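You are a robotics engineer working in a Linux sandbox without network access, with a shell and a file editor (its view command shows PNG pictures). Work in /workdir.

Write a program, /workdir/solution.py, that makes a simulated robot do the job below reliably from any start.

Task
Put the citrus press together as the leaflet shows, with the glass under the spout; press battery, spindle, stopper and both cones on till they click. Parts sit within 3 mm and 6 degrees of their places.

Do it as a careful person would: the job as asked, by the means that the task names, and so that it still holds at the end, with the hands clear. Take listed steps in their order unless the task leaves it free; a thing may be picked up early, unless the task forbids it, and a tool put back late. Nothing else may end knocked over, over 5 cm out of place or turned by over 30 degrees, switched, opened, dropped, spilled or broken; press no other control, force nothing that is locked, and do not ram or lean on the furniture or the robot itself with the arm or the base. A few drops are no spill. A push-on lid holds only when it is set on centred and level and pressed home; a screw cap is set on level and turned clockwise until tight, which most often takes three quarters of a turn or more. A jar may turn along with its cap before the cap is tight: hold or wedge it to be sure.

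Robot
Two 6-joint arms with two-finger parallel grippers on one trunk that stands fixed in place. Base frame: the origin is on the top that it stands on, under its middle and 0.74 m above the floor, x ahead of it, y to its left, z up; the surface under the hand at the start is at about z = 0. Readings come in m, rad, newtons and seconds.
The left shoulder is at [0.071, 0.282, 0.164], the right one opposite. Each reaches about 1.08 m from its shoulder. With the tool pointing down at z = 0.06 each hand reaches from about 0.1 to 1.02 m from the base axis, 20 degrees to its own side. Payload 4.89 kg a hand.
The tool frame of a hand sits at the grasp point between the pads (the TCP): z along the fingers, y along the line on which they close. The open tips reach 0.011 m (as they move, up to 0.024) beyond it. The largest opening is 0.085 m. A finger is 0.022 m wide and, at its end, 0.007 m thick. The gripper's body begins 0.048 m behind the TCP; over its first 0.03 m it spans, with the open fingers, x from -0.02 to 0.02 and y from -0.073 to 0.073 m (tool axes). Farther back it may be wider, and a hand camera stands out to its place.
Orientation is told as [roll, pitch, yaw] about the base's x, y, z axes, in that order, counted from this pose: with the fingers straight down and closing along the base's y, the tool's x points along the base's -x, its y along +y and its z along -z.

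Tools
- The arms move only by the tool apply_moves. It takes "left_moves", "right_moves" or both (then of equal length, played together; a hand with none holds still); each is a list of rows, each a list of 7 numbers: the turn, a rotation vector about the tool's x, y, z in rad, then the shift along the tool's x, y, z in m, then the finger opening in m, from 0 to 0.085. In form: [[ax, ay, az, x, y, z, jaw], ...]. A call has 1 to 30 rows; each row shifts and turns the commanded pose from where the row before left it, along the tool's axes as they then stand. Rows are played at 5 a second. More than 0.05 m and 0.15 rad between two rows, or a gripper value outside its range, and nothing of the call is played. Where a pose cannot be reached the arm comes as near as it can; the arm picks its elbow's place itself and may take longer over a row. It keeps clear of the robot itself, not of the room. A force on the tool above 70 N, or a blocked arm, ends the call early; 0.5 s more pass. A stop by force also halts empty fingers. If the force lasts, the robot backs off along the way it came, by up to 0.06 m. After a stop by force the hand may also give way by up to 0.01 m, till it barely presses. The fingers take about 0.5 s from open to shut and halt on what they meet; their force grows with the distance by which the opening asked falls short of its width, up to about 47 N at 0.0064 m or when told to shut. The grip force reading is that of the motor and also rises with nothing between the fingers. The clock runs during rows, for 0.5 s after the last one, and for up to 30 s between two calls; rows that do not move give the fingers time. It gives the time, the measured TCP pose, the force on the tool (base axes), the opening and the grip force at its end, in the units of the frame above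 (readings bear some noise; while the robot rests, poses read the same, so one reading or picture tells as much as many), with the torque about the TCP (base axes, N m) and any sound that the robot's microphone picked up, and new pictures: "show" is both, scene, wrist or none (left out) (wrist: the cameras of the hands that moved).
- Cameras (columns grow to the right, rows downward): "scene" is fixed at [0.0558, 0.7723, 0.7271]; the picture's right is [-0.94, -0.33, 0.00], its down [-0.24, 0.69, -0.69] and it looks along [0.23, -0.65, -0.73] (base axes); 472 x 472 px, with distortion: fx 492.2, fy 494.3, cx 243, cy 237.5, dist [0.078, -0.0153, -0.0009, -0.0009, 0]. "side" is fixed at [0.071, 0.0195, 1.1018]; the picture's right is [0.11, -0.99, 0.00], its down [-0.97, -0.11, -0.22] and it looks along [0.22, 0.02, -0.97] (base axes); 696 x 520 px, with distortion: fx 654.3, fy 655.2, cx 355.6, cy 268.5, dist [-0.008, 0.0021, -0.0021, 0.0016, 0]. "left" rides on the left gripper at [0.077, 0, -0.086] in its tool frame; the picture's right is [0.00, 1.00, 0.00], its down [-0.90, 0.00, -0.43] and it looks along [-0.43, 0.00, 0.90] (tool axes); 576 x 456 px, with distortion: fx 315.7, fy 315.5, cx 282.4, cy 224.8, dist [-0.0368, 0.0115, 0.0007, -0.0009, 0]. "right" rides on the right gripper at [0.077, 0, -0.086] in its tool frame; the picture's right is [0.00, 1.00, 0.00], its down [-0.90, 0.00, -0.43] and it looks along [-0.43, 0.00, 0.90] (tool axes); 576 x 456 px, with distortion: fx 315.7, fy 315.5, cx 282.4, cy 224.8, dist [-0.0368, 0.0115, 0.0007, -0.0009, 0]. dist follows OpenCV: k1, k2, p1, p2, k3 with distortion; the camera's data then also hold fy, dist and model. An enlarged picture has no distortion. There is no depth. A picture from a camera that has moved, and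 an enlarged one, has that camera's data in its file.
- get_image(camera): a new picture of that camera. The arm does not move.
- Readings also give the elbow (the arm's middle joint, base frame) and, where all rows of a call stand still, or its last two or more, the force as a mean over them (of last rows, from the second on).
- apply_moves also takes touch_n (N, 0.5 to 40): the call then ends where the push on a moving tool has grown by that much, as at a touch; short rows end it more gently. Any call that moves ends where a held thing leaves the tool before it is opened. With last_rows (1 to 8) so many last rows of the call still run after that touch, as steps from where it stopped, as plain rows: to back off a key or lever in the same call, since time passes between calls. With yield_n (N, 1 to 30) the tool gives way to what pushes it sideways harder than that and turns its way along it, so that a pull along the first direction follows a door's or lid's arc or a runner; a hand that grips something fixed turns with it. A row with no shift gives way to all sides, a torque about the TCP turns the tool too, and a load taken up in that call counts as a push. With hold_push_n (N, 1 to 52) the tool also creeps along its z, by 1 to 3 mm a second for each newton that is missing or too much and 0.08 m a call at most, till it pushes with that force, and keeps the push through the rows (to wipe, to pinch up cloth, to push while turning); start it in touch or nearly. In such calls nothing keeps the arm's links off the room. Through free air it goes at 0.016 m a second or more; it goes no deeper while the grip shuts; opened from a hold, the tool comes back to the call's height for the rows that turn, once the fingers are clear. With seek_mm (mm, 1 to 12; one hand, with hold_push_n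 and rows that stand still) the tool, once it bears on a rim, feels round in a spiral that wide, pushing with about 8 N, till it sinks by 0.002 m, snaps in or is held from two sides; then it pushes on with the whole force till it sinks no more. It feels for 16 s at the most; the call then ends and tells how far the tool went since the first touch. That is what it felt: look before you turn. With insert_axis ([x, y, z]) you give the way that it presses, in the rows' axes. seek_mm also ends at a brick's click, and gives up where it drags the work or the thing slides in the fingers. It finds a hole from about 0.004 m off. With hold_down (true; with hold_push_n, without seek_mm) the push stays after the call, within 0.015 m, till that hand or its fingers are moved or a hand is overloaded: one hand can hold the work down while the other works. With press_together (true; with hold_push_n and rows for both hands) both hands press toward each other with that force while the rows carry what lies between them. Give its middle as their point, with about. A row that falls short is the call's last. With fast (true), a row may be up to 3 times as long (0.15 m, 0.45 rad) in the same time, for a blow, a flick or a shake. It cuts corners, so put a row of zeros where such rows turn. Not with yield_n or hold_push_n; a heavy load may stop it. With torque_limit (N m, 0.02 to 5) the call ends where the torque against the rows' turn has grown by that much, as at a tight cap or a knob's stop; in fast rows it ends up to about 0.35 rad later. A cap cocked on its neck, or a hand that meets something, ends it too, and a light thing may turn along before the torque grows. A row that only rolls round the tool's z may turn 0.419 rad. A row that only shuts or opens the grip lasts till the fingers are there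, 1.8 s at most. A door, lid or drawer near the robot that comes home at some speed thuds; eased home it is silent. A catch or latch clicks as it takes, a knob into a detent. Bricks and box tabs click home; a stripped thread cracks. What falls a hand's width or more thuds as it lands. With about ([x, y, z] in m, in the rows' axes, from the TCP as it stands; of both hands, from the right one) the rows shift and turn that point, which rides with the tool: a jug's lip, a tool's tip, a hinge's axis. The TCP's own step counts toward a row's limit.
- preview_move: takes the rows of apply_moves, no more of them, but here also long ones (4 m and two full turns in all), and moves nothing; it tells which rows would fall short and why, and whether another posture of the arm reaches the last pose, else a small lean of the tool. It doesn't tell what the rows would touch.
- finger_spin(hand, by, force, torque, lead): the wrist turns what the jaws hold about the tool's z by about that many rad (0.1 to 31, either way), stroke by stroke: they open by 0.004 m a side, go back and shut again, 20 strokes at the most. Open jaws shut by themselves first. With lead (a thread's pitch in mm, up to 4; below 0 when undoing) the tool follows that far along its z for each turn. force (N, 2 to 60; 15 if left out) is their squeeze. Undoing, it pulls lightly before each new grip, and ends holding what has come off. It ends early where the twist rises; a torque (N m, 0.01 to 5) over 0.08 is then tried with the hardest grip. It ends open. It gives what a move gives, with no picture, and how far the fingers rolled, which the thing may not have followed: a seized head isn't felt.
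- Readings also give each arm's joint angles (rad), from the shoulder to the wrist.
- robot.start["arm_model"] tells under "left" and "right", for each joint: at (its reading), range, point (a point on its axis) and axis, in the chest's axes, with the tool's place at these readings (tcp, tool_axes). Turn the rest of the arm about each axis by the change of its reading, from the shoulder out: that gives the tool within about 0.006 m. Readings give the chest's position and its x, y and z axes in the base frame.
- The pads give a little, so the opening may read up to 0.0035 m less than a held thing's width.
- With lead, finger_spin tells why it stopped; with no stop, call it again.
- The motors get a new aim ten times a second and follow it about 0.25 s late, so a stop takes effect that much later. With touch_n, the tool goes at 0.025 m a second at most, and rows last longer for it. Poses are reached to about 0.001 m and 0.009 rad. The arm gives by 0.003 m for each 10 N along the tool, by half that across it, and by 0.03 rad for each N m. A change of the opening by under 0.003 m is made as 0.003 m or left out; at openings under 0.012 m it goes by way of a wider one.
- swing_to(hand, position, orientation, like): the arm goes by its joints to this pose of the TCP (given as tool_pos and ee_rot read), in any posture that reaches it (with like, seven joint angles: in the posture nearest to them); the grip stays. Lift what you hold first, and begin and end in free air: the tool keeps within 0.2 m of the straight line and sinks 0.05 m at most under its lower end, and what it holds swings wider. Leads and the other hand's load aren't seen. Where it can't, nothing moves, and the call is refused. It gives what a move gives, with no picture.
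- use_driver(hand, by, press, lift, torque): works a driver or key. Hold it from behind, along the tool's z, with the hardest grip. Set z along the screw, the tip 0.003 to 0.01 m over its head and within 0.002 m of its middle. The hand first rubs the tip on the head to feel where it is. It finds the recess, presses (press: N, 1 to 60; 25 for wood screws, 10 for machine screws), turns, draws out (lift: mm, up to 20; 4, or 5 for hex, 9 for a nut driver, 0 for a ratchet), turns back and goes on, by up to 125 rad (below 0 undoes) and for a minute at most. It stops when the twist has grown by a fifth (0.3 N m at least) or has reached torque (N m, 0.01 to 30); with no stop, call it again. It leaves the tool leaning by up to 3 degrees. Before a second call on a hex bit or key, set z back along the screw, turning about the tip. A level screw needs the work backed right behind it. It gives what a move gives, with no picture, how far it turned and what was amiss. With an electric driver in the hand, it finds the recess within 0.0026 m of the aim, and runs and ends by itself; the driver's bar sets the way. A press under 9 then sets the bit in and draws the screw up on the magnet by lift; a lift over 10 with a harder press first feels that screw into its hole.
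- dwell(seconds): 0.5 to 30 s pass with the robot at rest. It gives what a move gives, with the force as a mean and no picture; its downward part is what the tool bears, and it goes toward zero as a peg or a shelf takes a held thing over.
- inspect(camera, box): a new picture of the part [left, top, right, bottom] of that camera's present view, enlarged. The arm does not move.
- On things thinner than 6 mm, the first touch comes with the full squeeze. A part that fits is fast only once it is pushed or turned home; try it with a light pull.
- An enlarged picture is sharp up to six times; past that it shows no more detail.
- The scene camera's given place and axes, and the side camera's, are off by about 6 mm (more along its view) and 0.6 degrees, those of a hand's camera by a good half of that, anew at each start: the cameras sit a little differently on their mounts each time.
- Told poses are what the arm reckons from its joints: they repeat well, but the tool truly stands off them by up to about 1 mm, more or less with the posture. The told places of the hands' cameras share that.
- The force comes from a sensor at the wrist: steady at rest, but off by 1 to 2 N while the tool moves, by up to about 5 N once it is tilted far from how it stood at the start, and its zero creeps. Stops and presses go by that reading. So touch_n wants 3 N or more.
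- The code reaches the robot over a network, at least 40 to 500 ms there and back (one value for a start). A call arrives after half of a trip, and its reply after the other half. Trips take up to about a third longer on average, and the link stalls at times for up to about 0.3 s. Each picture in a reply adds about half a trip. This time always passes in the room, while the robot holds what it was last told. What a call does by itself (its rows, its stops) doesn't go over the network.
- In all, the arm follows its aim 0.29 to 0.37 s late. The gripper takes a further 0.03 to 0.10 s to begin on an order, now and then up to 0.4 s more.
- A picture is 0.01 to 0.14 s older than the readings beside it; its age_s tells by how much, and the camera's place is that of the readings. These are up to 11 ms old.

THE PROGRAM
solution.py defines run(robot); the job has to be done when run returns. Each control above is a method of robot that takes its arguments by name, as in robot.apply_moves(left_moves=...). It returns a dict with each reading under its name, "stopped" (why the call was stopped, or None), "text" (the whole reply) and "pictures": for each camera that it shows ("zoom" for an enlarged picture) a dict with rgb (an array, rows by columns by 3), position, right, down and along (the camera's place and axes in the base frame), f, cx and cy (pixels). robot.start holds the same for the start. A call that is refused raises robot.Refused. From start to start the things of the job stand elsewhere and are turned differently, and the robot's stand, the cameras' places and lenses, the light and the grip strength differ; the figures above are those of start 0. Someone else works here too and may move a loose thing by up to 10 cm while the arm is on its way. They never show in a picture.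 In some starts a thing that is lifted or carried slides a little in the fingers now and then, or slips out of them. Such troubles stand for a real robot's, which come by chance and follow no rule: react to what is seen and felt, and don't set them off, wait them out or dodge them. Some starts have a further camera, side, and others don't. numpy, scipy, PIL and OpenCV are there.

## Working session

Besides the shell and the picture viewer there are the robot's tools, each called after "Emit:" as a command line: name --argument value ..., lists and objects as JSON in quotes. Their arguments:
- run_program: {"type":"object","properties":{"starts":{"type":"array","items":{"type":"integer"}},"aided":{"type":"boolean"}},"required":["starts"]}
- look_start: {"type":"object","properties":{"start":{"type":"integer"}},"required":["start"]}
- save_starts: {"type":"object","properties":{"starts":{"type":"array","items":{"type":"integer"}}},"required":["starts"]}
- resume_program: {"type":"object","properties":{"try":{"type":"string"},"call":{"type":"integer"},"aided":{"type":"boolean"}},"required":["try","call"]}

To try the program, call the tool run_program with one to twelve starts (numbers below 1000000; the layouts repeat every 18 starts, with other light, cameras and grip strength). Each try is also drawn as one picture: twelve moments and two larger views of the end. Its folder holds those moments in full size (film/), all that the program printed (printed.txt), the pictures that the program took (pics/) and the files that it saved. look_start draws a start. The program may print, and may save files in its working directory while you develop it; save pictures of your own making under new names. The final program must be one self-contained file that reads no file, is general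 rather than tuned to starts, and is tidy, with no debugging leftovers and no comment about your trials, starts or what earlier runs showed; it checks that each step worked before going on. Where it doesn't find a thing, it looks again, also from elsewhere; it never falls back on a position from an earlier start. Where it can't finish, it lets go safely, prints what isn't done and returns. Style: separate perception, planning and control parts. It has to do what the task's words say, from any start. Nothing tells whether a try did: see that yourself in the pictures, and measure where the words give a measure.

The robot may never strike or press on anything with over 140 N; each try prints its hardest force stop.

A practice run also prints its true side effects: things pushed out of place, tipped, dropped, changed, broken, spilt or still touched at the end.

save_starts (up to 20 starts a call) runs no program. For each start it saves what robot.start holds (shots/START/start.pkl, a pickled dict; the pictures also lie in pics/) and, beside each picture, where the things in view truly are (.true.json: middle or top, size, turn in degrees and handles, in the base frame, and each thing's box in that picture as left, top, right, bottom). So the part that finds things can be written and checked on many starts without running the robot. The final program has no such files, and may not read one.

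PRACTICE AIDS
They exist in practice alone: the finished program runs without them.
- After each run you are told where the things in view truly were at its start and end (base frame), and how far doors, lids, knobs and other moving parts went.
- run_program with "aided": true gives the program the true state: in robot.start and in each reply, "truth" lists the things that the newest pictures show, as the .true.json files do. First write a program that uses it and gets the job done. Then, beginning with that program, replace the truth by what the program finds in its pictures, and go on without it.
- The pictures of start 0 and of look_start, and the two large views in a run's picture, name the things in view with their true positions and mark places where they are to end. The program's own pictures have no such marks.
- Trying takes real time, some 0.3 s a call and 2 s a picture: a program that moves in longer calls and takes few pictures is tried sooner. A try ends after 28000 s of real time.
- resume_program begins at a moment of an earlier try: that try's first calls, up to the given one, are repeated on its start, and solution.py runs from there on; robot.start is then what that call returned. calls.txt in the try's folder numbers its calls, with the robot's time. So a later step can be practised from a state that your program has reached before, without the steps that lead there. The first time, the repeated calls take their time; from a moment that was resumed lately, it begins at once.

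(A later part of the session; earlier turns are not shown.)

```bash
cd /workdir; cat dev/s3_perception.py
```

```text
# ======================================================================================
# Perception: pictures of the hand cameras, and shapes fitted to their edges
# ======================================================================================

def ramp(values, start, end):
    return np.clip((values - start) / (end - start), 0, 1)


# How much a pixel is of a colour, from its log brightness and its log red and log blue over green.
TINTS = {
    "red": lambda light, r, b: ramp(r + b, 0.15, 0.55),
    "yellow": lambda light, r, b: ramp(b, -0.5, -0.75) * ramp(r + 0.31 * b, 0.06, -0.06),
    "orange": lambda light, r, b: ramp(b, -0.5, -0.7) * ramp(r + 0.31 * b, -0.06, 0.06),
    "blue": lambda light, r, b: ramp(b - r, 0.36, 0.56),
    "dark": lambda light, r, b: ramp(light - np.median(light), 0.3, -0.3) * ramp(b - r, 0.56, 0.36),
    "plain": lambda light, r, b: ramp(b - r, -0.34, -0.16),
}
VIVID = ("red", "yellow", "orange", "blue")


def sample(image, pixels):
    """The image's values at an array of pixel places."""
    flat = np.float32(pixels).reshape(-1, pixels.shape[-2], 2)
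    values = cv2.remap(image, flat, None, cv2.INTER_LINEAR, borderMode=cv2.BORDER_REPLICATE)
    return values.reshape(*pixels.shape[:-1], *image.shape[2:])


def edge_energy(tensor, normals):
    """From a structure tensor: the squared contrast across an edge with this normal, and along it."""
    nx, ny = normals[..., 0], normals[..., 1]
    across = tensor[..., 0] * nx * nx + 2 * tensor[..., 1] * nx * ny + tensor[..., 2] * ny * ny
    return across, tensor[..., 0] + tensor[..., 2] - across


class Mount:
    """How a hand's camera truly sits on the tool."""

    def __init__(self):
        self.pose = CAMERA_MOUNT
        self.anchored = False

    def anchor(self, view):
        """Shift the camera so that it sees the open fingers' pads where they are."""
        axes = view.pose[:3, :3]
        starts = [Fit(shifted(view.tool, along * MM * axes[:, 2]), 0) for along in (0, -7, 7)]
        found = best_fit(PAD_EDGES, starts, [view], freedom((3, 3, 4), (0.3, 0.3, 0.3), axes))
        log("pads", found.score, change(frame(), inv(view.tool) @ found.pose))  # DEV
        if found.score > 0.65:
            self.pose, self.anchored = inv(found.pose) @ view.pose, True

    def align(self, views):
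        """Turn the camera about the pads so that the rays to matching features meet."""
        finder, matcher = cv2.SIFT_create(2500, contrastThreshold=0.012), cv2.BFMatcher()
        features = []
        for view in views:
            points, codes = finder.detectAndCompute(cv2.cvtColor(view.rgb, cv2.COLOR_RGB2GRAY), view.open_area)
            if len(points) > 10:
                pixels = np.array([point.pt for point in points]) - 0.25
                features.append((view, np.c_[(pixels - view.centre) / view.focal, np.ones(len(pixels))], codes))

        def meet(mount, a, b, rays_a, rays_b):
            a, b = a.tool @ mount, b.tool @ mount
            rays_a, rays_b = rays_a @ a[:3, :3].T, rays_b @ b[:3, :3].T
            sides = np.stack([rays_a, -rays_b, unit(np.cross(rays_a, rays_b))], 2)
            lengths = np.linalg.inv(sides) @ (b[:3, 3] - a[:3, 3])
            return lengths[:, 2] / MM, a[:3, 3] + rays_a * lengths[:, :1]

        pairs = []
        for k, (a, rays_a, codes_a) in enumerate(features):
            for b, rays_b, codes_b in features[:k]:
                found = [m for m, n in matcher.knnMatch(codes_a, codes_b, 2) if m.distance < 0.75 * n.distance]
                if len(found) >= 6 and gap(a.tool, b.tool)[0] > 0.03:
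                    first, second = rays_a[[m.queryIdx for m in found]], rays_b[[m.trainIdx for m in found]]
                    misses, places = meet(self.pose, a, b, first, second)
                    keep = np.flatnonzero((np.abs(misses) < 12) & (np.abs(places[:, 2] - 0.05) < 0.08))[:80]
                    pairs.append((a, b, first[keep], second[keep]))
        if sum(len(pair[2]) for pair in pairs) < 30:
            return

        def mount(v):
            play = 0.1 * MM if self.anchored else 3 * MM
            return shifted(turned(self.pose, v[3:] * 0.006, PAD_EDGES.middle), v[:3] * play)

        def misfit(v):
            return np.concatenate([meet(mount(v), *pair)[0] for pair in pairs] + [0.3 * v])

        rough = least_squares(misfit, np.zeros(6), loss="soft_l1", f_scale=1.0)
        fine = least_squares(misfit, rough.x, loss="cauchy", f_scale=0.4)
        log("align", len(fine.fun), np.median(np.abs(fine.fun)), change(CAMERA_MOUNT, mount(fine.x)))  # DEV
        self.pose = mount(fine.x)


@dataclass
class Outline:
    """Where a shape's edges should lie in a picture."""
    places: np.ndarray
    pixels: np.ndarray
    normals: np.ndarray         # outward, in the picture
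    outward: np.ndarray         # the same directions in space
    grain: np.ndarray           # the size of a pixel there
    owners: np.ndarray


class View:
    """An undistorted picture of a hand's camera. The fingers are masked unless opening is None."""

    BINS = 8

    def __init__(self, picture, mount, tool, opening):
        self.rgb, self.mount = np.ascontiguousarray(picture["rgb"]), mount
        self.focal, self.centre = picture["f"], np.array([picture["cx"], picture["cy"]])
        self.size = np.array(self.rgb.shape[1::-1])
        self.tool, self.opening = tool, opening
        self.tint_maps = {}

    @property
    def pose(self):
        return self.tool @ self.mount.pose

    def project(self, points):
        local = apply(inv(self.pose), points)
        depth = np.maximum(local[..., 2:], 0.01)
        return local[..., :2] / depth * self.focal + self.centre, depth[..., 0]

    def index(self, pixels):
        """Where pixels lie in a flattened picture; those outside go to its border."""
        columns, rows = (np.clip(pixels[..., k] + 0.5, 0, self.size[k] - 1).astype(np.int32) for k in (0, 1))
        return rows * int(self.size[0]) + columns

    def shows(self, pixels):
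        """Which pixels are in the picture and not on the fingers."""
        return self.open_area.ravel()[self.index(pixels)] > 0

    def covered_by(self, things):
        """The pixels that these shapes, taken solid by solid as convex, may cover."""
        mask = np.zeros(self.rgb.shape[:2], np.uint8)
        for shape, pose in things:
            for solid in shape.solids:
                pixels = np.clip(self.project(apply(pose, solid.corners()))[0], -1e4, 1e4)
                cv2.fillConvexPoly(mask, cv2.convexHull(pixels.astype(np.int32)), 255)
        return mask

    @cached_property
    def open_area(self):
        fingers = [] if self.opening is None else [(finger_shape(self.opening), self.tool)]
        return np.pad(255 - self.covered_by(fingers)[4:-4, 4:-4], 4)

    def unexplained(self, known):
        """The open part of the picture that none of the known things covers."""
        return (self.open_area > 0) & (cv2.dilate(self.covered_by(known), None, iterations=2) == 0)

    @cached_property
    def tensor(self):
        tone = cv2.GaussianBlur(np.log(np.float32(self.rgb) + 25), (0, 0), 0.7)
        light = tone.mean(2, keepdims=True)
        tone = np.concatenate([light, 1.2 * (tone - light)], 2)
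        dx, dy = (cv2.Scharr(tone, -1, *order, scale=1 / 32) for order in ((1, 0), (0, 1)))
        tensor = np.stack([(dx * dx).sum(2), (dx * dy).sum(2), (dy * dy).sum(2)], 2)
        return tensor / (4 * np.median(tensor[..., 0] + tensor[..., 2]) + 2e-5)

    @cached_property
    def responses(self):
        """For each direction of the normal, how plainly an edge runs within a few pixels."""
        tensor, layers = cv2.GaussianBlur(self.tensor, (0, 0), 1.0), []
        for angle in np.arange(self.BINS) * np.pi / self.BINS:
            across, along = edge_energy(tensor, np.float32([math.cos(angle), math.sin(angle)]))
            layer = np.maximum(across - 2 * along, 0) / (across + along + 1)
            layers.append(cv2.GaussianBlur(cv2.dilate(layer, np.ones((3, 3))), (0, 0), 1.0))
        return np.uint8(255 * np.array(layers))

    @cached_property
    def colours(self):
        tone = np.log(cv2.GaussianBlur(np.float32(self.rgb), (0, 0), 1.0) + 6)
        return tone.mean(2), tone[..., 0] - tone[..., 1], tone[..., 2] - tone[..., 1]

    def tint(self, name):
        if name not in self.tint_maps:
            self.tint_maps[name] = np.float32(TINTS[name](*self.colours))
        return self.tint_maps[name]

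    def outline(self, shape, pose, spacing, hiders=()):
        eye = self.pose[:3, 3]
        places, tangents, normals, owners = shape.outline(apply(inv(pose), eye), spacing)
        places, tangents, normals = apply(pose, places), tangents @ pose[:3, :3].T, normals @ pose[:3, :3].T
        pixels, depth = self.project(places)
        keep = self.shows(pixels)
        for other, at in hiders:
            rays, centre = unit(eye - places), apply(at, other.middle) - places
            near = np.flatnonzero(keep & (np.linalg.norm(np.cross(rays, centre), axis=1) < other.radius))
            if len(near):
                lifted = places[near] + 1.0 * MM * rays[near] + 0.3 * MM * normals[near]
                keep[near] = ~other.hides(apply(inv(at), lifted), apply(inv(at), eye))
        outward = unit(np.cross(tangents, places - eye))
        outward *= np.where((outward * normals).sum(1) < 0, -1, 1)[:, None]
        across = unit(self.project(places + 0.1 * MM * outward)[0] - pixels)
        return Outline(*(a[keep] for a in (places, pixels, across, outward, depth / self.focal, owners)))

    def colour_match(self, shape, outline, pixels, offset):
        """How well the colours on both sides of edges at pixels (..., outline points, 2) suit the shape."""
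        match = np.ones(pixels.shape[:-1], np.float32)
        steps = outline.normals * np.maximum(offset / outline.grain, 2.5)[:, None]
        for owner, name in enumerate(shape.tints):
            own = outline.owners == owner
            if own.any():
                inner, outer = (sample(self.tint(name), pixels[..., own, :] + s * steps[own]) for s in (-1, 1))
                match[..., own] = 0.1 + 0.9 * np.maximum(inner - 0.6 * outer, 0)
        return match

    def edges_near(self, shape, outline, reach, most=6):
        """The strongest edges across each outline point: their offsets outward, and their strengths."""
        steps = np.arange(-1 - math.ceil(reach / outline.grain.min() / 0.7), 0)
        steps = 0.7 * np.r_[steps, 0, -steps[::-1]]
        pixels = outline.pixels + steps[:, None, None] * outline.normals
        sideways = 1.5 * outline.normals[:, ::-1] * [1, -1]
        tensor = sum(sample(self.tensor, pixels + s * sideways) for s in (-1, 0, 1)) / 3
        across, along = edge_energy(tensor, outline.normals)
        before, here, after = np.sqrt(np.maximum([across[:-2], across[1:-1], across[2:]], 0))
        strength = (np.maximum(across - 2 * along, 0) / (across + along + 1))[1:-1]
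        strength *= (here >= before) & (here > after) & self.shows(pixels[1:-1])
        strength *= self.colour_match(shape, outline, pixels[1:-1], 1.0 * MM)
        offsets = steps[1:-1, None] + 0.35 * (before - after) / np.minimum(before - 2 * here + after, -1e-6)
        best = np.argsort(-strength, axis=0)[:most]
        return (np.take_along_axis(offsets, best, 0) * outline.grain).T, np.take_along_axis(strength, best, 0).T


@dataclass
class Fit:
    pose: np.ndarray
    score: float                # the share of the outline that lies on edges
    count: int = 0              # how many outline points were in view


def freedom(shift, turn, axes=np.eye(3)):
    """How far a pose may be off (one sigma) along and about these axes, as columns of twists."""
    twists = np.zeros((6, 6))
    twists[:3, :3], twists[3:, 3:] = axes * np.array(shift) * MM, axes * np.radians(turn)
    return twists[:, np.abs(twists).sum(0) > 0]


def fit(shape, start, views, twists, hiders=()):
    """The pose near start at which the shape's outline lies best on the edges of the views."""
    middle = apply(start, shape.middle)
    spacing = np.clip(shape.radius / 14, 1 * MM, 8 * MM)
    sway = (np.linalg.norm(twists[:3], axis=0) + shape.radius * np.linalg.norm(twists[3:], axis=0)).max()
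    free = twists.shape[1]
    state = np.zeros(free + 2 * len(views))     # the pose, then a slight shift of each picture
    random = np.random.default_rng(0)
    score, count = 0.0, 0

    def posed():
        twist = twists @ state[:free]
        return shifted(turned(start, twist[3:], middle), twist[:3])

    for reach, scatter in ((min(2 * sway, 16 * MM), 0.9), (min(sway, 5 * MM), 0.25), (1.5 * MM, 0)):
        pose, reach, blocks = posed(), max(reach, 1.5 * MM), []
        for k, view in enumerate(views):
            outline = view.outline(shape, pose, spacing, hiders)
            if len(outline.places) > 5:
                slopes = np.zeros((len(outline.places), len(state)))
                levers = np.cross(outline.places - apply(pose, shape.middle), outline.outward)
                slopes[:, :free] = np.c_[outline.outward, levers] @ twists
                here = slopes @ state
                slopes[:, free + 2 * k:free + 2 * k + 2] = outline.normals * 0.2 * MM * (len(views) > 1)
                offsets, strengths = view.edges_near(shape, outline, reach + 2 * outline.grain.max())
                blocks.append((slopes, offsets + here[:, None], strengths, outline.grain))
        if not blocks:
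            return Fit(start, 0.0)
        slopes, offsets, strengths, grain = (np.float32(np.concatenate(a)) for a in zip(*blocks))
        states = np.tile(state, (24 if scatter else 1, 1))
        states[1:, :free] += scatter * random.normal(size=(len(states) - 1, free))
        for tolerance in np.geomspace(max(reach / 6, 0.5 * MM), 0.3 * MM, 8):
            sigma = np.hypot(tolerance, 0.7 * grain)
            misses = offsets - np.float32(states @ slopes.T)[..., None]
            votes = strengths * np.exp(-0.5 * (misses / sigma[:, None]) ** 2)
            total = votes.sum(2)
            weights = 0.3 * total / (total + 0.15) / sigma ** 2
            pull = weights * (votes * misses).sum(2) / (total + 1e-9)
            normal = (slopes.T * weights[:, None]) @ slopes + np.eye(len(state))
            states += np.linalg.solve(normal, (pull @ slopes - states)[..., None])[..., 0]
        support = votes.max(2).sum(1)
        best = np.argmax(support - 0.5 * (states ** 2).sum(1))
        state, score, count = states[best], support[best] / len(slopes), len(slopes)
    return Fit(posed(), float(score), count)


def sweep(shape, poses, views, reach, step=3 * MM, masks=None):
    """Slide each pose over the table by up to reach. Returns the best of each, the best first.

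    masks: for each view, the pixels that count.
    """
    ticks = np.arange(-reach, reach + step / 2, step)
    shifts = np.stack([*np.meshgrid(ticks, ticks), np.zeros((len(ticks),) * 2)], 2).reshape(-1, 3)
    spacing, found = np.clip(shape.radius / 7, 2 * MM, 20 * MM), []
    for pose in poses:
        total, count, most = np.zeros(len(shifts)), np.zeros(len(shifts)), 1
        for view, mask in zip(views, masks or [view.open_area > 0 for view in views]):
            pixel, depth = view.project(apply(pose, shape.middle))
            if (np.abs(pixel - view.size / 2) > view.size / 2 + 0.5 * shape.radius / depth * view.focal).any():
                continue
            outline = view.outline(shape, pose, spacing)
            if len(outline.places) < 6:
                continue
            local = (np.float32(apply(inv(view.pose), outline.places)).T[:, None]
                     + np.float32(shifts @ view.pose[:3, :3]).T[..., None])
            pixels = np.moveaxis(local[:2] * (view.focal / local[2]) + np.float32(view.centre)[:, None, None], 0, 2)
            index = view.index(pixels)
            bins = np.round(np.arctan2(*outline.normals.T[::-1]) / np.pi * View.BINS).astype(int) % View.BINS
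            counts = mask.ravel()[index]
            values = view.responses.ravel()[index + bins * mask.size] * counts
            if shape.tints:
                values = values * view.colour_match(shape, outline, pixels, 2.5 * MM)
            total, count, most = total + values.sum(1) / 255, count + counts.sum(1), max(most, len(bins))
        scores = total / (count + most + 10)
        found.append(Fit(shifted(pose, shifts[scores.argmax()]), scores.max()))
    return sorted(found, key=lambda f: -f.score)


def distinct(fits, shape, apart, most):
    """The best fits that lie apart from each other."""
    kept = []
    for one in sorted(fits, key=lambda f: -f.score):
        middle = apply(one.pose, shape.middle)
        if len(kept) < most and all(np.linalg.norm(middle - apply(k.pose, shape.middle)) > apart for k in kept):
            kept.append(one)
    return kept


def grid(area, step):
    """Places on the table that cover area = (x from, x to, y from, y to)."""
    xs, ys = (np.arange(a + step / 2, b + step / 2, step) for a, b in (area[:2], area[2:]))
    return np.stack([*np.meshgrid(xs, ys, indexing="ij"), np.zeros((len(xs), len(ys)))], 2)


def peaks(views, layers, area, height, size, most):
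    """The places at a height where the views agree that their layers are high over a patch of this size."""
    step = 3 * MM
    places = grid(area, step) + height * Z
    total, count = np.zeros(places.shape[:2]), np.zeros(places.shape[:2])
    for view, layer in zip(views, layers):
        pixels = view.project(places)[0]
        shown = view.shows(pixels)
        total += np.sqrt(cv2.GaussianBlur(sample(layer, pixels) * shown, (0, 0), size / 3 / step)) * shown
        count += shown
    level = cv2.GaussianBlur(total / (count + 0.7), (0, 0), 1.5)
    tops = (level == cv2.dilate(level, np.ones((11, 11)))) & (level > max(0.4 * level.max(), 0.03))
    return list(places[tops][np.argsort(-level[tops])][:most])


def resting(shape, axes, place, floor):
    """The pose with these axes that is centred over place and has its lowest point on the floor."""
    origin = place - axes[:, 2] * shape.middle[2]
    return frame([*origin[:2], floor - (shape.points @ axes[2]).min()], axes)


def rest_axes(part, tilts, step):
    """The ways a part can lie on a level top with its axis at these tilts, every step degrees round."""
    found = []
    for tilt in tilts:
        upright = tilt in (0, 180)
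        span = 360 if not upright else 360 // part.symmetry if part.symmetry else 1
        found += [Rotation.from_euler("yz", [tilt, yaw], degrees=True).as_matrix() for yaw in range(0, span, step)]
    return found


TABLE = (0.07, 0.58, -0.66, 0.62)       # where things may stand: x from, x to, y from, y to
LEVEL = freedom((3, 3, 2), (0, 0, 5))
ASKEW = freedom((3, 3, 3), (9, 9, 7))
SURE = 0.27                             # the least score at which a fit is believed


def around(place, reach):
    return (max(place[0] - reach, TABLE[0]), min(place[0] + reach, TABLE[1]), place[1] - reach, place[1] + reach)


def scan(shape, views, area, floor, yaws=(0,), most=4, tile=0.088, masks=None):
    """The likeliest poses of an upright shape anywhere in the area."""
    poses = [resting(shape, rot(math.radians(yaw) * Z), place, floor)
             for place in grid(area, tile).reshape(-1, 3) for yaw in yaws]
    return distinct(sweep(shape, poses, views, tile / 2, 4 * MM, masks), shape, shape.radius / 2, most)


def best_fit(shape, starts, views, twists, hiders=()):
    fits = [fit(shape, start.pose, views, twists, hiders) for start in starts]
    return max(fits, key=lambda f: f.score, default=Fit(frame(), 0.0))


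def find_base(views, area=TABLE):
    body = Shape(*BASE.solids[1:4])
    poses = [rough.pose @ frame(axes=rot(yaw * Z))
             for rough in scan(body, views, area, body.low[2], most=2) for yaw in np.radians(range(0, 360, 10))]
    return best_fit(BASE, sweep(BASE, poses, views, 3 * MM)[:3], views, LEVEL)


def find_boards(views, known):
    starts = scan(BOARD, views, (0.22, 0.44, -0.52, 0.5), 0, yaws=(-9, -3, 3, 9), tile=0.11)
    fits = distinct([fit(BOARD, s.pose, views, LEVEL, known) for s in starts], BOARD, 0.25, 2)
    return [f.pose for f in fits if f.score > SURE]


def find_sockets(views, known, boards):
    masks = [view.unexplained(known) for view in views]
    starts = [start for board in boards
              for start in scan(SOCKET, views, around(board[:3, 3], 0.13), BOARD_TOP, masks=masks)]
    fits = distinct([fit(SOCKET, s.pose, views, LEVEL, known) for s in starts], SOCKET, 0.03, 2)
    return [f.pose for f in fits if f.score > SURE]


def find_leaflet(views, known):
    poses = [frame(place, rot(math.radians(yaw) * Z)) @ LEAFLET_UPRIGHT
             for place in grid((0.41, 0.62, -0.3, 0.3), 0.1).reshape(-1, 3) for yaw in (-8, -4, 0, 4, 8)]
    found = best_fit(LEAFLET, sweep(LEAFLET, poses, views, 0.05, 4 * MM)[:4], views, LEVEL, known)
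    return found.pose if found.score > SURE else None


def settle(part, start, views, hiders=()):
    """Fit a loose part closely; it is taken to lie level unless a tilt fits clearly better."""
    askew = fit(part.shape, start, views, ASKEW, hiders)
    up = askew.pose[2, :3]
    options = [axes[2] for axes in rest_axes(part, part.rests + part.stopovers + (180,), 360)]
    if part.symmetry == 2:
        options += [option * [-1, -1, 1] for option in options]
    elif not part.symmetry:
        options = [[*(unit(up[:2]) * math.hypot(*option[:2])), option[2]] for option in options]
    nearest = max(options, key=lambda option: up @ option)
    levelled = turned(askew.pose, turn_between(askew.pose[:3, :3] @ nearest, Z), apply(askew.pose, part.shape.middle))
    level = fit(part.shape, levelled, views, LEVEL, hiders)
    return askew if askew.score > 1.08 * level.score else level


def find_part(part, views, known, area=TABLE):
    """The best guess at a loose part in the area. known: the other things there, as shapes and poses."""
    shape, masks = part.shape, None
    if shape.tints:
        layers = [view.tint(shape.tints[0]) * (view.covered_by([k for k in known if k[0] is LEAFLET]) == 0)
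                  for view in views]
    else:
        masks = [view.unexplained(known) for view in views]
        layers = [np.float32(view.responses.max(0) / 255) ** 3 * mask for view, mask in zip(views, masks)]
    places = peaks(views, layers, area, BOARD_TOP + min(part.height / 2, 10 * MM), 0.02, 3 if shape.tints else 8)
    if not shape.tints and part.rests[0] == 0:
        places = [f.pose[:3, 3] for f in scan(shape, views, area, 6 * MM, masks=masks)] + places

    def plausible(pose):
        middles = [view.index(view.project(apply(pose, shape.middle))[0]) for view in views]
        in_the_open = masks is None or any(mask.flat[middle] for mask, middle in zip(masks, middles))
        return in_the_open and -5 * MM < apply(pose, shape.points)[:, 2].min() < 14 * MM

    best = Fit(frame(), 0.0)
    for tilts, step, tried in ((part.rests, 15, places[:4 if part.rests[0] == 0 else None]),
                               (part.upsets + (15, 22), 30, places)):
        starts = []
        for place in tried:
            for tilt in tilts:
                poses = [resting(shape, axes, place, 6 * MM) for axes in rest_axes(part, [tilt], step)]
                starts += sweep(shape, poses, views, 15 * MM if step == 15 else 33 * MM, masks=masks)[:2]
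        starts = sorted((f for f in starts if plausible(f.pose)), key=lambda f: -f.score)
        for start in starts[:5]:
            if start.score > 0.6 * starts[0].score:
                found = settle(part, start.pose, views, known)
                if found.score > best.score and plausible(found.pose):
                    best = found
        if best.score > 1.25 * SURE:
            break
    return best
```

```bash
cd /workdir; cat dev/s4_planning.py
```

```text
# ======================================================================================
# Planning: what is where, free paths, grasps
# ======================================================================================

PARKED = np.array([0.0, -0.25, 1.15, 0.9, np.pi / 2, 0.0])
STAND = Shape(box((-115, 70), (-55, 55), (0, 130)), box((-75, 5), (-18, 18), (130, 300)),
              box((-120, -35), (-18, 18), (300, 480)), box((-175, -75), (-18, 18), (480, 720)),
              box((-270, -50), (-100, 100), (720, 950)))


class World:
    """What is known of the table: the press, the loose parts and whatever else is in the way."""

    def __init__(self):
        self.base = None
        self.loose = {}                 # name: pose in the robot's frame
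        self.fitted = {}                # name: pose in the base's frame
        self.boards, self.sockets = [], []
        self.leaflet = None
        self.right_end, self.left_end, self.far_end = -0.58, 0.68, 0.68

    def press(self):
        """The base and what has been put on it, as shapes with their poses."""
        if self.base is None:
            return []
        return [(BASE, self.base)] + [(PART[n].shape, self.base @ p) for n, p in self.fitted.items()]

    def fixtures(self):
        things = [(STAND, frame())] + [(BOARD, p) for p in self.boards] + [(SOCKET, p) for p in self.sockets]
        if self.leaflet is None:
            return things + [(Shape(box((440, 750), (-600, 600), (0, 270))), frame())]
        return things + [(LEAFLET, self.leaflet)]

    def grounded(self, part, pose):
        """A measured pose, moved up or down a little so that the part touches what it lies on."""
        points = apply(pose, part.shape.points)
        heights = points[:, 2].copy()
        for board in self.boards:
            heights -= BOARD_TOP * (polygon_distance(apply(inv(board), points)[:, :2], BOARD.solids[0].plan) < -MM)
        return shifted(pose, -np.clip(heights.min(), -3 * MM, 3 * MM) * Z)

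    def obstacles(self, without=(), press=True):
        things = self.fixtures() + [(PART[n].shape, p) for n, p in self.loose.items() if n not in without]
        if self.base is None:
            return things + [(Shape(box((100, 500), (-600, 600), (0, 120))), frame())]
        return things + (self.press() if press else [])


def clearances(points, room, obstacles, most=0.03):
    """For each point, how much more than its room it has to the table and the obstacles, up to most."""
    slack = np.minimum(points[:, 2] - room, most)
    low, high = points.min(0) - room.max() - most, points.max(0) + room.max() + most
    for shape, pose in obstacles:
        middle = apply(pose, shape.middle)
        if np.linalg.norm(middle - np.clip(middle, low, high)) < shape.radius:
            local = apply(inv(pose), points)
            near = np.flatnonzero(np.maximum(shape.low - local, local - shape.high).max(1) < room + most)
            if len(near):
                slack[near] = np.minimum(slack[near], shape.distance(local[near]) - room[near])
    return slack


@dataclass
class Load:
    """A part in a hand."""
    part: Part
    shape: Shape
    in_tool: np.ndarray


class Planner:
    def __init__(self, world, start):
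        self.world = world
        self.chains = {hand: Chain(hand, start) for hand in HANDS}
        self.random = np.random.default_rng(0)

    def hand_slack(self, tools, opening, obstacles, load=None, most=0.03):
        """For each tool pose, the spare room of the gripper and its load; below zero they touch."""
        spheres = hand_spheres(opening)
        centres, room = spheres[:, :3], spheres[:, 3] + spheres[:, 4]
        if load is not None:
            centres = np.r_[centres, apply(load.in_tool, load.part.shape.points)]
            room = np.r_[room, np.zeros(len(load.part.shape.points))]
        tools = np.reshape(tools, (-1, 4, 4))
        points = centres @ tools[:, :3, :3].transpose(0, 2, 1) + tools[:, None, :3, 3]
        slack = clearances(points.reshape(-1, 3), np.tile(room, len(tools)), obstacles, most)
        return slack.reshape(len(tools), -1).min(1)

    def body(self, hand, qs):
        """Coarse spheres round an arm and its gripper: centres, radii, links (4 is the gripper)."""
        centres, radii, links, tools = self.chains[hand].link_spheres(qs)
        gripper = np.array([(0, 0, -0.11, 0.05), (0.08, 0, -0.095, 0.03), (0, 0.04, -0.06, 0.04),
                            (0, -0.04, -0.06, 0.04), (0, 0.03, -0.005, 0.03), (0, -0.03, -0.005, 0.03)])
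        carried = gripper[:, :3] @ tools[:, :3, :3].transpose(0, 2, 1) + tools[:, None, :3, 3]
        return np.concatenate([centres, carried], 1), np.r_[radii, gripper[:, 3]], np.r_[links, [4] * len(gripper)]

    def arm_slack(self, hand, qs, obstacles, other=PARKED):
        """For each posture, the spare room of the links: to things, walls, themselves and the other arm."""
        qs = np.atleast_2d(qs)
        valid = ~np.isnan(qs[:, 0])
        result = np.full(len(qs), -1.0)
        if not valid.any():
            return result
        centres, radii, links = self.body(hand, qs[valid])
        count = len(centres)

        def apart(a, ra, b, rb):
            distances = np.linalg.norm(a[:, :, None] - b[:, None], axis=3) - ra[:, None] - rb
            return distances.reshape(count, -1).min(1)

        outer = (links > 0) & (links < 4)
        things = clearances(centres[:, outer].reshape(-1, 3), np.tile(radii[outer] + 0.008, count), obstacles)
        walls = np.minimum.reduce([centres[..., 1] - self.world.right_end, self.world.left_end - centres[..., 1],
                                   self.world.far_end - centres[..., 0]]) - radii
        theirs, their_radii, _ = self.body(other_hand(hand), other)
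        result[valid] = np.minimum.reduce([
            things.reshape(count, -1).min(1), walls.min(1), apart(centres, radii, theirs, their_radii) - 0.025,
            apart(centres[:, links >= 2], radii[links >= 2], centres[:, links == 0], radii[links == 0]) - 0.012,
            apart(centres[:, links == 4], radii[links == 4], centres[:, links == 1], radii[links == 1]) - 0.012])
        return result

    def route(self, hand, start, goal, opening, load=None, other=PARKED):
        """Postures to pass on a free way from start to goal, or None."""
        chain = self.chains[hand]
        obstacles = self.world.obstacles(without=[load.part.name] if load else [])

        def slack(qs):
            return np.minimum(self.hand_slack(chain.forward(qs), opening, obstacles, load) - 0.015,
                              self.arm_slack(hand, qs, obstacles, other))

        ends = chain.forward([start, goal])[:, :3, 3]
        tight = np.minimum(slack(np.array([start, goal])), 0) - 0.001

        def free(a, b):
            qs = np.linspace(a, b, 2 + int(np.abs(b - a) @ [30, 30, 22, 14, 10, 5]))
            away = np.linalg.norm(chain.forward(qs)[:, None, :3, 3] - ends, axis=2)
            allowed = np.minimum(tight * np.clip(1.5 - away / 0.12, 0, 1), 0).min(1)
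            return bool((slack(qs) >= allowed).all())

        if free(start, goal):
            return [goal]
        lifted = [chain.inverse(shifted(pose, rise * Z))[0]
                  for rise in (0.06, 0.12, 0.2) for pose in chain.forward([start, goal])]
        middle = chain.forward((start + goal) / 2)[0]
        lifted += [chain.inverse(shifted(middle, rise * Z))[0] for rise in (0.08, 0.16)]
        strays = start + (goal - start) * self.random.random((60, 1)) + self.random.normal(0, 0.35, (60, 6))
        vias = [q for q in lifted + [PARKED] + list(np.clip(strays, chain.low, chain.high))
                if not np.isnan(q[0]) and slack(q[None])[0] >= 0]
        vias.sort(key=lambda q: np.linalg.norm(q - start) + np.linalg.norm(q - goal))
        reached, leading = [], []
        for via in vias:
            from_start, to_goal = free(start, via), free(via, goal)
            if from_start and to_goal:
                return [via, goal]
            for first, second in ([(via, q) for q in leading[:3]] if from_start else
                                  [(q, via) for q in reached[:3]] if to_goal else []):
                if free(first, second):
                    return [first, second, goal]
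            reached += [via] * from_start
            leading += [via] * to_goal
        return None

    def posture_slack(self, hand, tools, obstacles, other=PARKED):
        """Joint angles for tool poses, and the spare room of the links in each."""
        qs = self.chains[hand].inverse(tools)
        return qs, self.arm_slack(hand, qs, obstacles, other)

    def viewpoints(self, hand, now, shape, pose, count, distance, opening, hiders):
        """Free tool poses, near each other, from which the camera sees a shape from different sides."""
        middle = apply(pose, shape.middle)
        tools = np.array([looking_at(middle, *np.radians([azimuth, elevation]), distance)
                          for azimuth in range(0, 360, 20) for elevation in (42, 55, 70, 85)])
        obstacles = self.world.obstacles()
        qs, slack = self.posture_slack(hand, tools, obstacles)
        free = np.flatnonzero((slack > 0.005) & (self.hand_slack(tools, opening, obstacles) > 0.018))
        eyes = (tools @ CAMERA_MOUNT)[:, :3, 3]
        points = apply(pose, shape.points[::7])
        hidden = np.zeros(len(tools))
        for other, at in hiders:
            if np.linalg.norm(apply(at, other.middle) - middle) < other.radius + 0.12:
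                local = apply(inv(at), points)
                hidden[free] += [other.hides(local, apply(inv(at), eyes[k])).mean() for k in free]
        rays, chosen = unit(eyes - middle), []
        while len(chosen) < count and len(free):
            alike = np.max([rays[free] @ rays[k] for k in chosen] + [np.full(len(free), 0.6)], 0)
            costs = effort(now, qs[free]) + 8 * hidden[free] + 12 * alike + 2 * np.abs(rays[free, 2] - 0.8)
            chosen.append(free[costs.argmin()])
            now, free = qs[chosen[-1]], free[free != chosen[-1]]
        return list(tools[chosen])


def effort(a, b):
    """How much of a move lies between postures."""
    return np.abs(b - a) @ [1.0, 1.0, 0.8, 0.5, 0.5, 0.3]


def other_hand(hand):
    return HANDS[1 - HANDS.index(hand)]


def looking_at(target, azimuth, elevation, distance):
    """The tool pose whose camera sees the target clear of the fingers, from this side and height."""
    along = -(math.cos(elevation) * (math.cos(azimuth) * X + math.sin(azimuth) * Y) + math.sin(elevation) * Z)
    right = math.sin(azimuth) * X - math.cos(azimuth) * Y
    axes = np.stack([right, np.cross(along, right), along], 1) @ rot([-0.22, 0, 0])
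    return frame(target - distance * along, axes) @ inv(CAMERA_MOUNT)


APPROACH = 0.045                        # the straight run of the fingers to a part and away from it
LIFT = 0.06


@dataclass(frozen=True, eq=False)
class Grasps:
    """Grasps of a part from one direction that differ in how far the fingers reach."""
    grip: Grip
    tools: np.ndarray                   # the tool's poses in the part's frame
    costs: np.ndarray

    @property
    def lean(self):
        """0 for fingers straight down the part's axis, 1 for fingers across it."""
        return 1 + self.tools[0, 2, 2]


@dataclass
class Transfer:
    """A way for one hand to take a part and bring it to its seat, or to a rest on the table."""
    cost: float
    hand: str
    grip: Grip
    opening: float
    pick: np.ndarray                    # tool poses
    place: np.ndarray
    rest: np.ndarray = None             # the part's pose there, unless it goes to its seat


@cache
def grasps_of(part):
    """The grasps of a part, up to its symmetry."""
    found = []
    for grip in part.grips:
        centre, half = (grip.low + grip.high) / 2, (grip.high - grip.low) / 2
        line = np.outer(np.linspace(-half, half, 40), Z)
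        spheres = hand_spheres((grip.width + 4.5) * MM)
        for azimuth, side, pitch in product(grip.azimuths or (0,), (1, -1) if grip.wall else (0,), grip.pitches):
            y = rot(math.radians(azimuth) * Z) @ X
            z = rot(math.radians(pitch) * y) @ -Z
            deepest, options = half * abs(z[2]) + 8 * math.hypot(z[0], z[1]), []
            for depth in np.arange(deepest, -8, -1.0 - half / 20):
                contact = 2 * half * np.mean((line @ z < depth) & (np.abs(line @ np.cross(y, z)) < 11))
                tcp = (centre * Z + side * grip.wall * y + depth * z) * MM - tip_reach(grip.width * MM) * z
                tool = frame(tcp, np.stack([np.cross(y, z), y, z], 1))
                room = part.shape.distance(apply(tool, spheres[:, :3])) - spheres[:, 3] - spheres[:, 4]
                if contact > min(half, 7) and room.min() > 0:
                    firmness = min(contact / min(2 * half, 16), 1)
                    options.append((tool, grip.cost + 4 * (1 - firmness) + 0.02 * (deepest - depth)))
            if options:
                found.append(Grasps(grip, *map(np.array, zip(*options))))
    return sorted(found, key=lambda grasps: grasps.costs.min() + 3 * grasps.lean)


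def alike_poses(part, pose, step=15):
    """The poses in which a part looks as it does in this one."""
    if part.turns_over and pose[2, 2] < 0:
        pose = pose @ frame(part.height * Z, DOWN)
    if not part.symmetry:
        pose = pose @ frame(axes=rot(heading(pose[2, :3]) * Z))
    return pose @ np.array([frame(axes=rot(math.radians(angle) * Z))
                            for angle in range(0, 360, 360 // part.symmetry if part.symmetry else step)])


def way_in(part, base):
    """Offsets from its seat at which a part stops on its way in: high above, hovering, just clear."""
    outward = base[:3, :3] @ unit([*part.seat[:2], 0])
    clear = (part.entry + 2) * MM
    high = max(clear + 0.045, 0.165 - part.seat[2] * MM if not outward.any() else 0.07)
    return high * Z + 0.025 * outward, (clear + 0.008) * Z + 0.004 * outward, clear * Z


def backed(tools, distance):
    return tools @ frame(-distance * Z)


def raised(tools, offset):
    return frame(offset) @ tools


class GraspPlanner:
    """Chooses the hand, the grasp and, where one grasp won't do, a rest for changing it."""

    def __init__(self, planner, part):
        self.planner, self.world, self.part = planner, planner.world, part
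        self.obstacles = self.world.obstacles(without=[part.name])
        self.seatings = {}

    def rate(self, hand, tools, stops):
        """The cost of working at tool poses (depths, turns); infinite where something is in the way.

        stops: the poses passed, each as a shift, a distance back along the fingers and an opening.
        """
        costs = np.where(tools[..., 2, 2] < -0.3, 1.5 * (1 + tools[..., 2, 2]) + 6 * tools[..., 2, 1] ** 2, np.inf)
        for shift, back, _ in stops[:1] + stops[-2:]:
            live = np.flatnonzero(np.isfinite(costs[0]))
            if len(live):
                passed = raised(backed(tools[len(tools) // 2, live], back), shift)
                qs, slack = self.planner.posture_slack(hand, passed, self.obstacles)
                strain = 0.3 * ramp(slack, 0.025, 0) + 0.04 * effort(PARKED, qs)
                costs[:, live] += np.where(slack < 0, np.inf, strain)
        room = np.full(costs.shape, 2 * MM)
        for shift, back, opening in stops:
            live = np.isfinite(costs) & (room >= 0)
            if live.any():
                passed = raised(backed(tools[live], back), shift)
                slack = self.planner.hand_slack(passed, opening, self.obstacles, most=2 * MM)
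                room[live] = np.minimum(room[live], slack)
        return np.where(room < 0, np.inf, costs + 1.5 * ramp(room, 2 * MM, 0))

    def picks(self, hand, pose, grasps):
        """For each of the grasps: the cost of taking the part with it, the tool's pose, the opening."""
        tools, width = alike_poses(self.part, pose) @ grasps.tools[:, None], grasps.grip.width * MM
        best, rows = np.full(tools.shape[:2], np.inf), np.arange(len(tools))
        openings = np.zeros(tools.shape[:2])
        for play, extra in ((15 * MM, 0), (9 * MM, 0.7), (5 * MM, 2)):
            opening = min(width + play + (2 * MM if grasps.grip.wall else 0), JAW_MAX)
            if best.min() > extra + 1.5:
                costs = extra + self.rate(hand, tools, [
                    (0 * Z, 0, width), (0 * Z, 0, opening), (0 * Z, 0.015, opening), (0.02 * Z, 0, width),
                    (0 * Z, APPROACH, opening), (LIFT * Z, 0, width)])
                openings[costs < best], best = opening, np.minimum(best, costs)
        turns = best.argmin(1)
        return grasps.costs + best[rows, turns], tools[rows, turns], openings[rows, turns]

    def places(self, hand, poses, grasps, offsets):
        """For each of the grasps: the cost of leaving the part in one of the poses, and the tool's pose."""
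        tools, width, release = poses @ grasps.tools[:, None], grasps.grip.width * MM, grasps.grip.release
        costs = self.rate(hand, tools, [(0 * Z, 0, release), (-0.7 * MM * Z, 0, width), (0 * Z, 0.02, release),
                                        *[(offset, 0, width) for offset in offsets[::-1]], (0 * Z, APPROACH, release)])
        return costs.min(1), tools[np.arange(len(tools)), costs.argmin(1)]

    def seating(self, hand, grasps):
        if (hand, grasps) not in self.seatings:
            seats = alike_poses(self.part, seat_pose(self.part, self.world.base))
            costs, tools = self.places(hand, seats, grasps, way_in(self.part, self.world.base))
            self.seatings[hand, grasps] = costs + (4 if self.part.clicks else 2) * grasps.lean, tools
        return self.seatings[hand, grasps]

    def to_seat(self, pose, hands=HANDS, limit=np.inf):
        """The best transfer straight to the part's seat that costs less than limit, or None."""
        best = None
        for grasps, hand in product(grasps_of(self.part), hands):
            if grasps.costs.min() + 2 * grasps.lean < limit and grasps.lean < 0.7:
                place_costs, places = self.seating(hand, grasps)
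                if (grasps.costs + place_costs).min() < limit:
                    costs, picks, openings = self.picks(hand, pose, grasps)
                    k = (costs + place_costs).argmin()
                    if costs[k] + place_costs[k] < limit:
                        limit = costs[k] + place_costs[k]
                        best = Transfer(limit, hand, grasps.grip, openings[k], picks[k], places[k])
        return best

    def free_spots(self, near, count=3):
        """Level places with room all round, on a board or on the table."""
        places = grid((0.24, 0.46, -0.48, 0.48), 0.02).reshape(-1, 3)
        room, radius = np.full(len(places), 0.11), self.part.shape.radius
        for shape, pose in self.obstacles:
            if shape is BOARD:
                edge = polygon_distance(apply(inv(pose), places)[:, :2], shape.solids[0].plan)
                places[edge < 0, 2] = BOARD_TOP
                room[np.abs(edge) < radius + 0.008] = 0
            else:
                outline = cv2.convexHull(np.float32(apply(pose, shape.points)[:, :2]))[:, 0]
                room = np.minimum(room, polygon_distance(places[:, :2], outline))
        merit = room - 0.08 * np.linalg.norm(places - near, axis=1) - 0.15 * np.abs(places[:, 0] - 0.34)
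        spots = []
        for k in np.argsort(-merit):
            apart = all(np.linalg.norm(places[k] - spot) > 0.07 for spot in spots)
            if len(spots) < count and room[k] > radius + 0.012 and apart:
                spots.append(places[k])
        return spots

    def to_rest(self, takes, rest, limit):
        """The best transfer to a rest that costs less than limit, given the ways to take the part."""
        best = None
        for hand, grasps, costs, picks, openings in takes:
            if costs.min() < limit:
                place_costs, places = self.places(hand, alike_poses(self.part, rest), grasps, [LIFT * Z])
                k = (costs + place_costs).argmin()
                if costs[k] + place_costs[k] < limit:
                    limit = costs[k] + place_costs[k]
                    best = Transfer(limit, hand, grasps.grip, openings[k], picks[k], places[k],
                                    places[k] @ inv(grasps.tools[k]))
        return best

    def by_a_rest(self, pose, hands, further):
        """The best transfer to a rest from which the part can go on, by further rests at most, or None."""
        takes = [(hand, grasps, *self.picks(hand, pose, grasps)) for grasps in grasps_of(self.part) for hand in hands]
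        takes = sorted((take for take in takes if np.isfinite(take[2].min())), key=lambda take: take[2].min())
        best, limit = None, np.inf
        for spot in self.free_spots(pose[:3, 3]) if takes else ():
            for axes in rest_axes(self.part, self.part.stopovers, 45):
                rest = resting(self.part.shape, axes, spot, spot[2])
                onward = self.to_seat(rest, limit=limit - takes[0][2].min())
                leave = self.to_rest(takes, rest, limit - onward.cost if onward else np.inf) if onward or further else None
                if leave and not onward and not best:
                    onward = self.by_a_rest(rest, HANDS, further - 1)
                if leave and onward:
                    best, limit = leave, leave.cost + onward.cost
                    best.cost = limit
            if best:
                return best
        return None

    def plan(self, pose, hands=HANDS):
        """The next transfer for the part as it lies now, or None."""
        level = self.world.grounded(self.part, pose)
        transfer = self.to_seat(level, hands) or self.by_a_rest(level, hands, 0) or self.by_a_rest(level, hands, 1)
        if transfer:
            transfer.pick = shifted(transfer.pick, pose[:3, 3] - level[:3, 3])
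        return transfer
```

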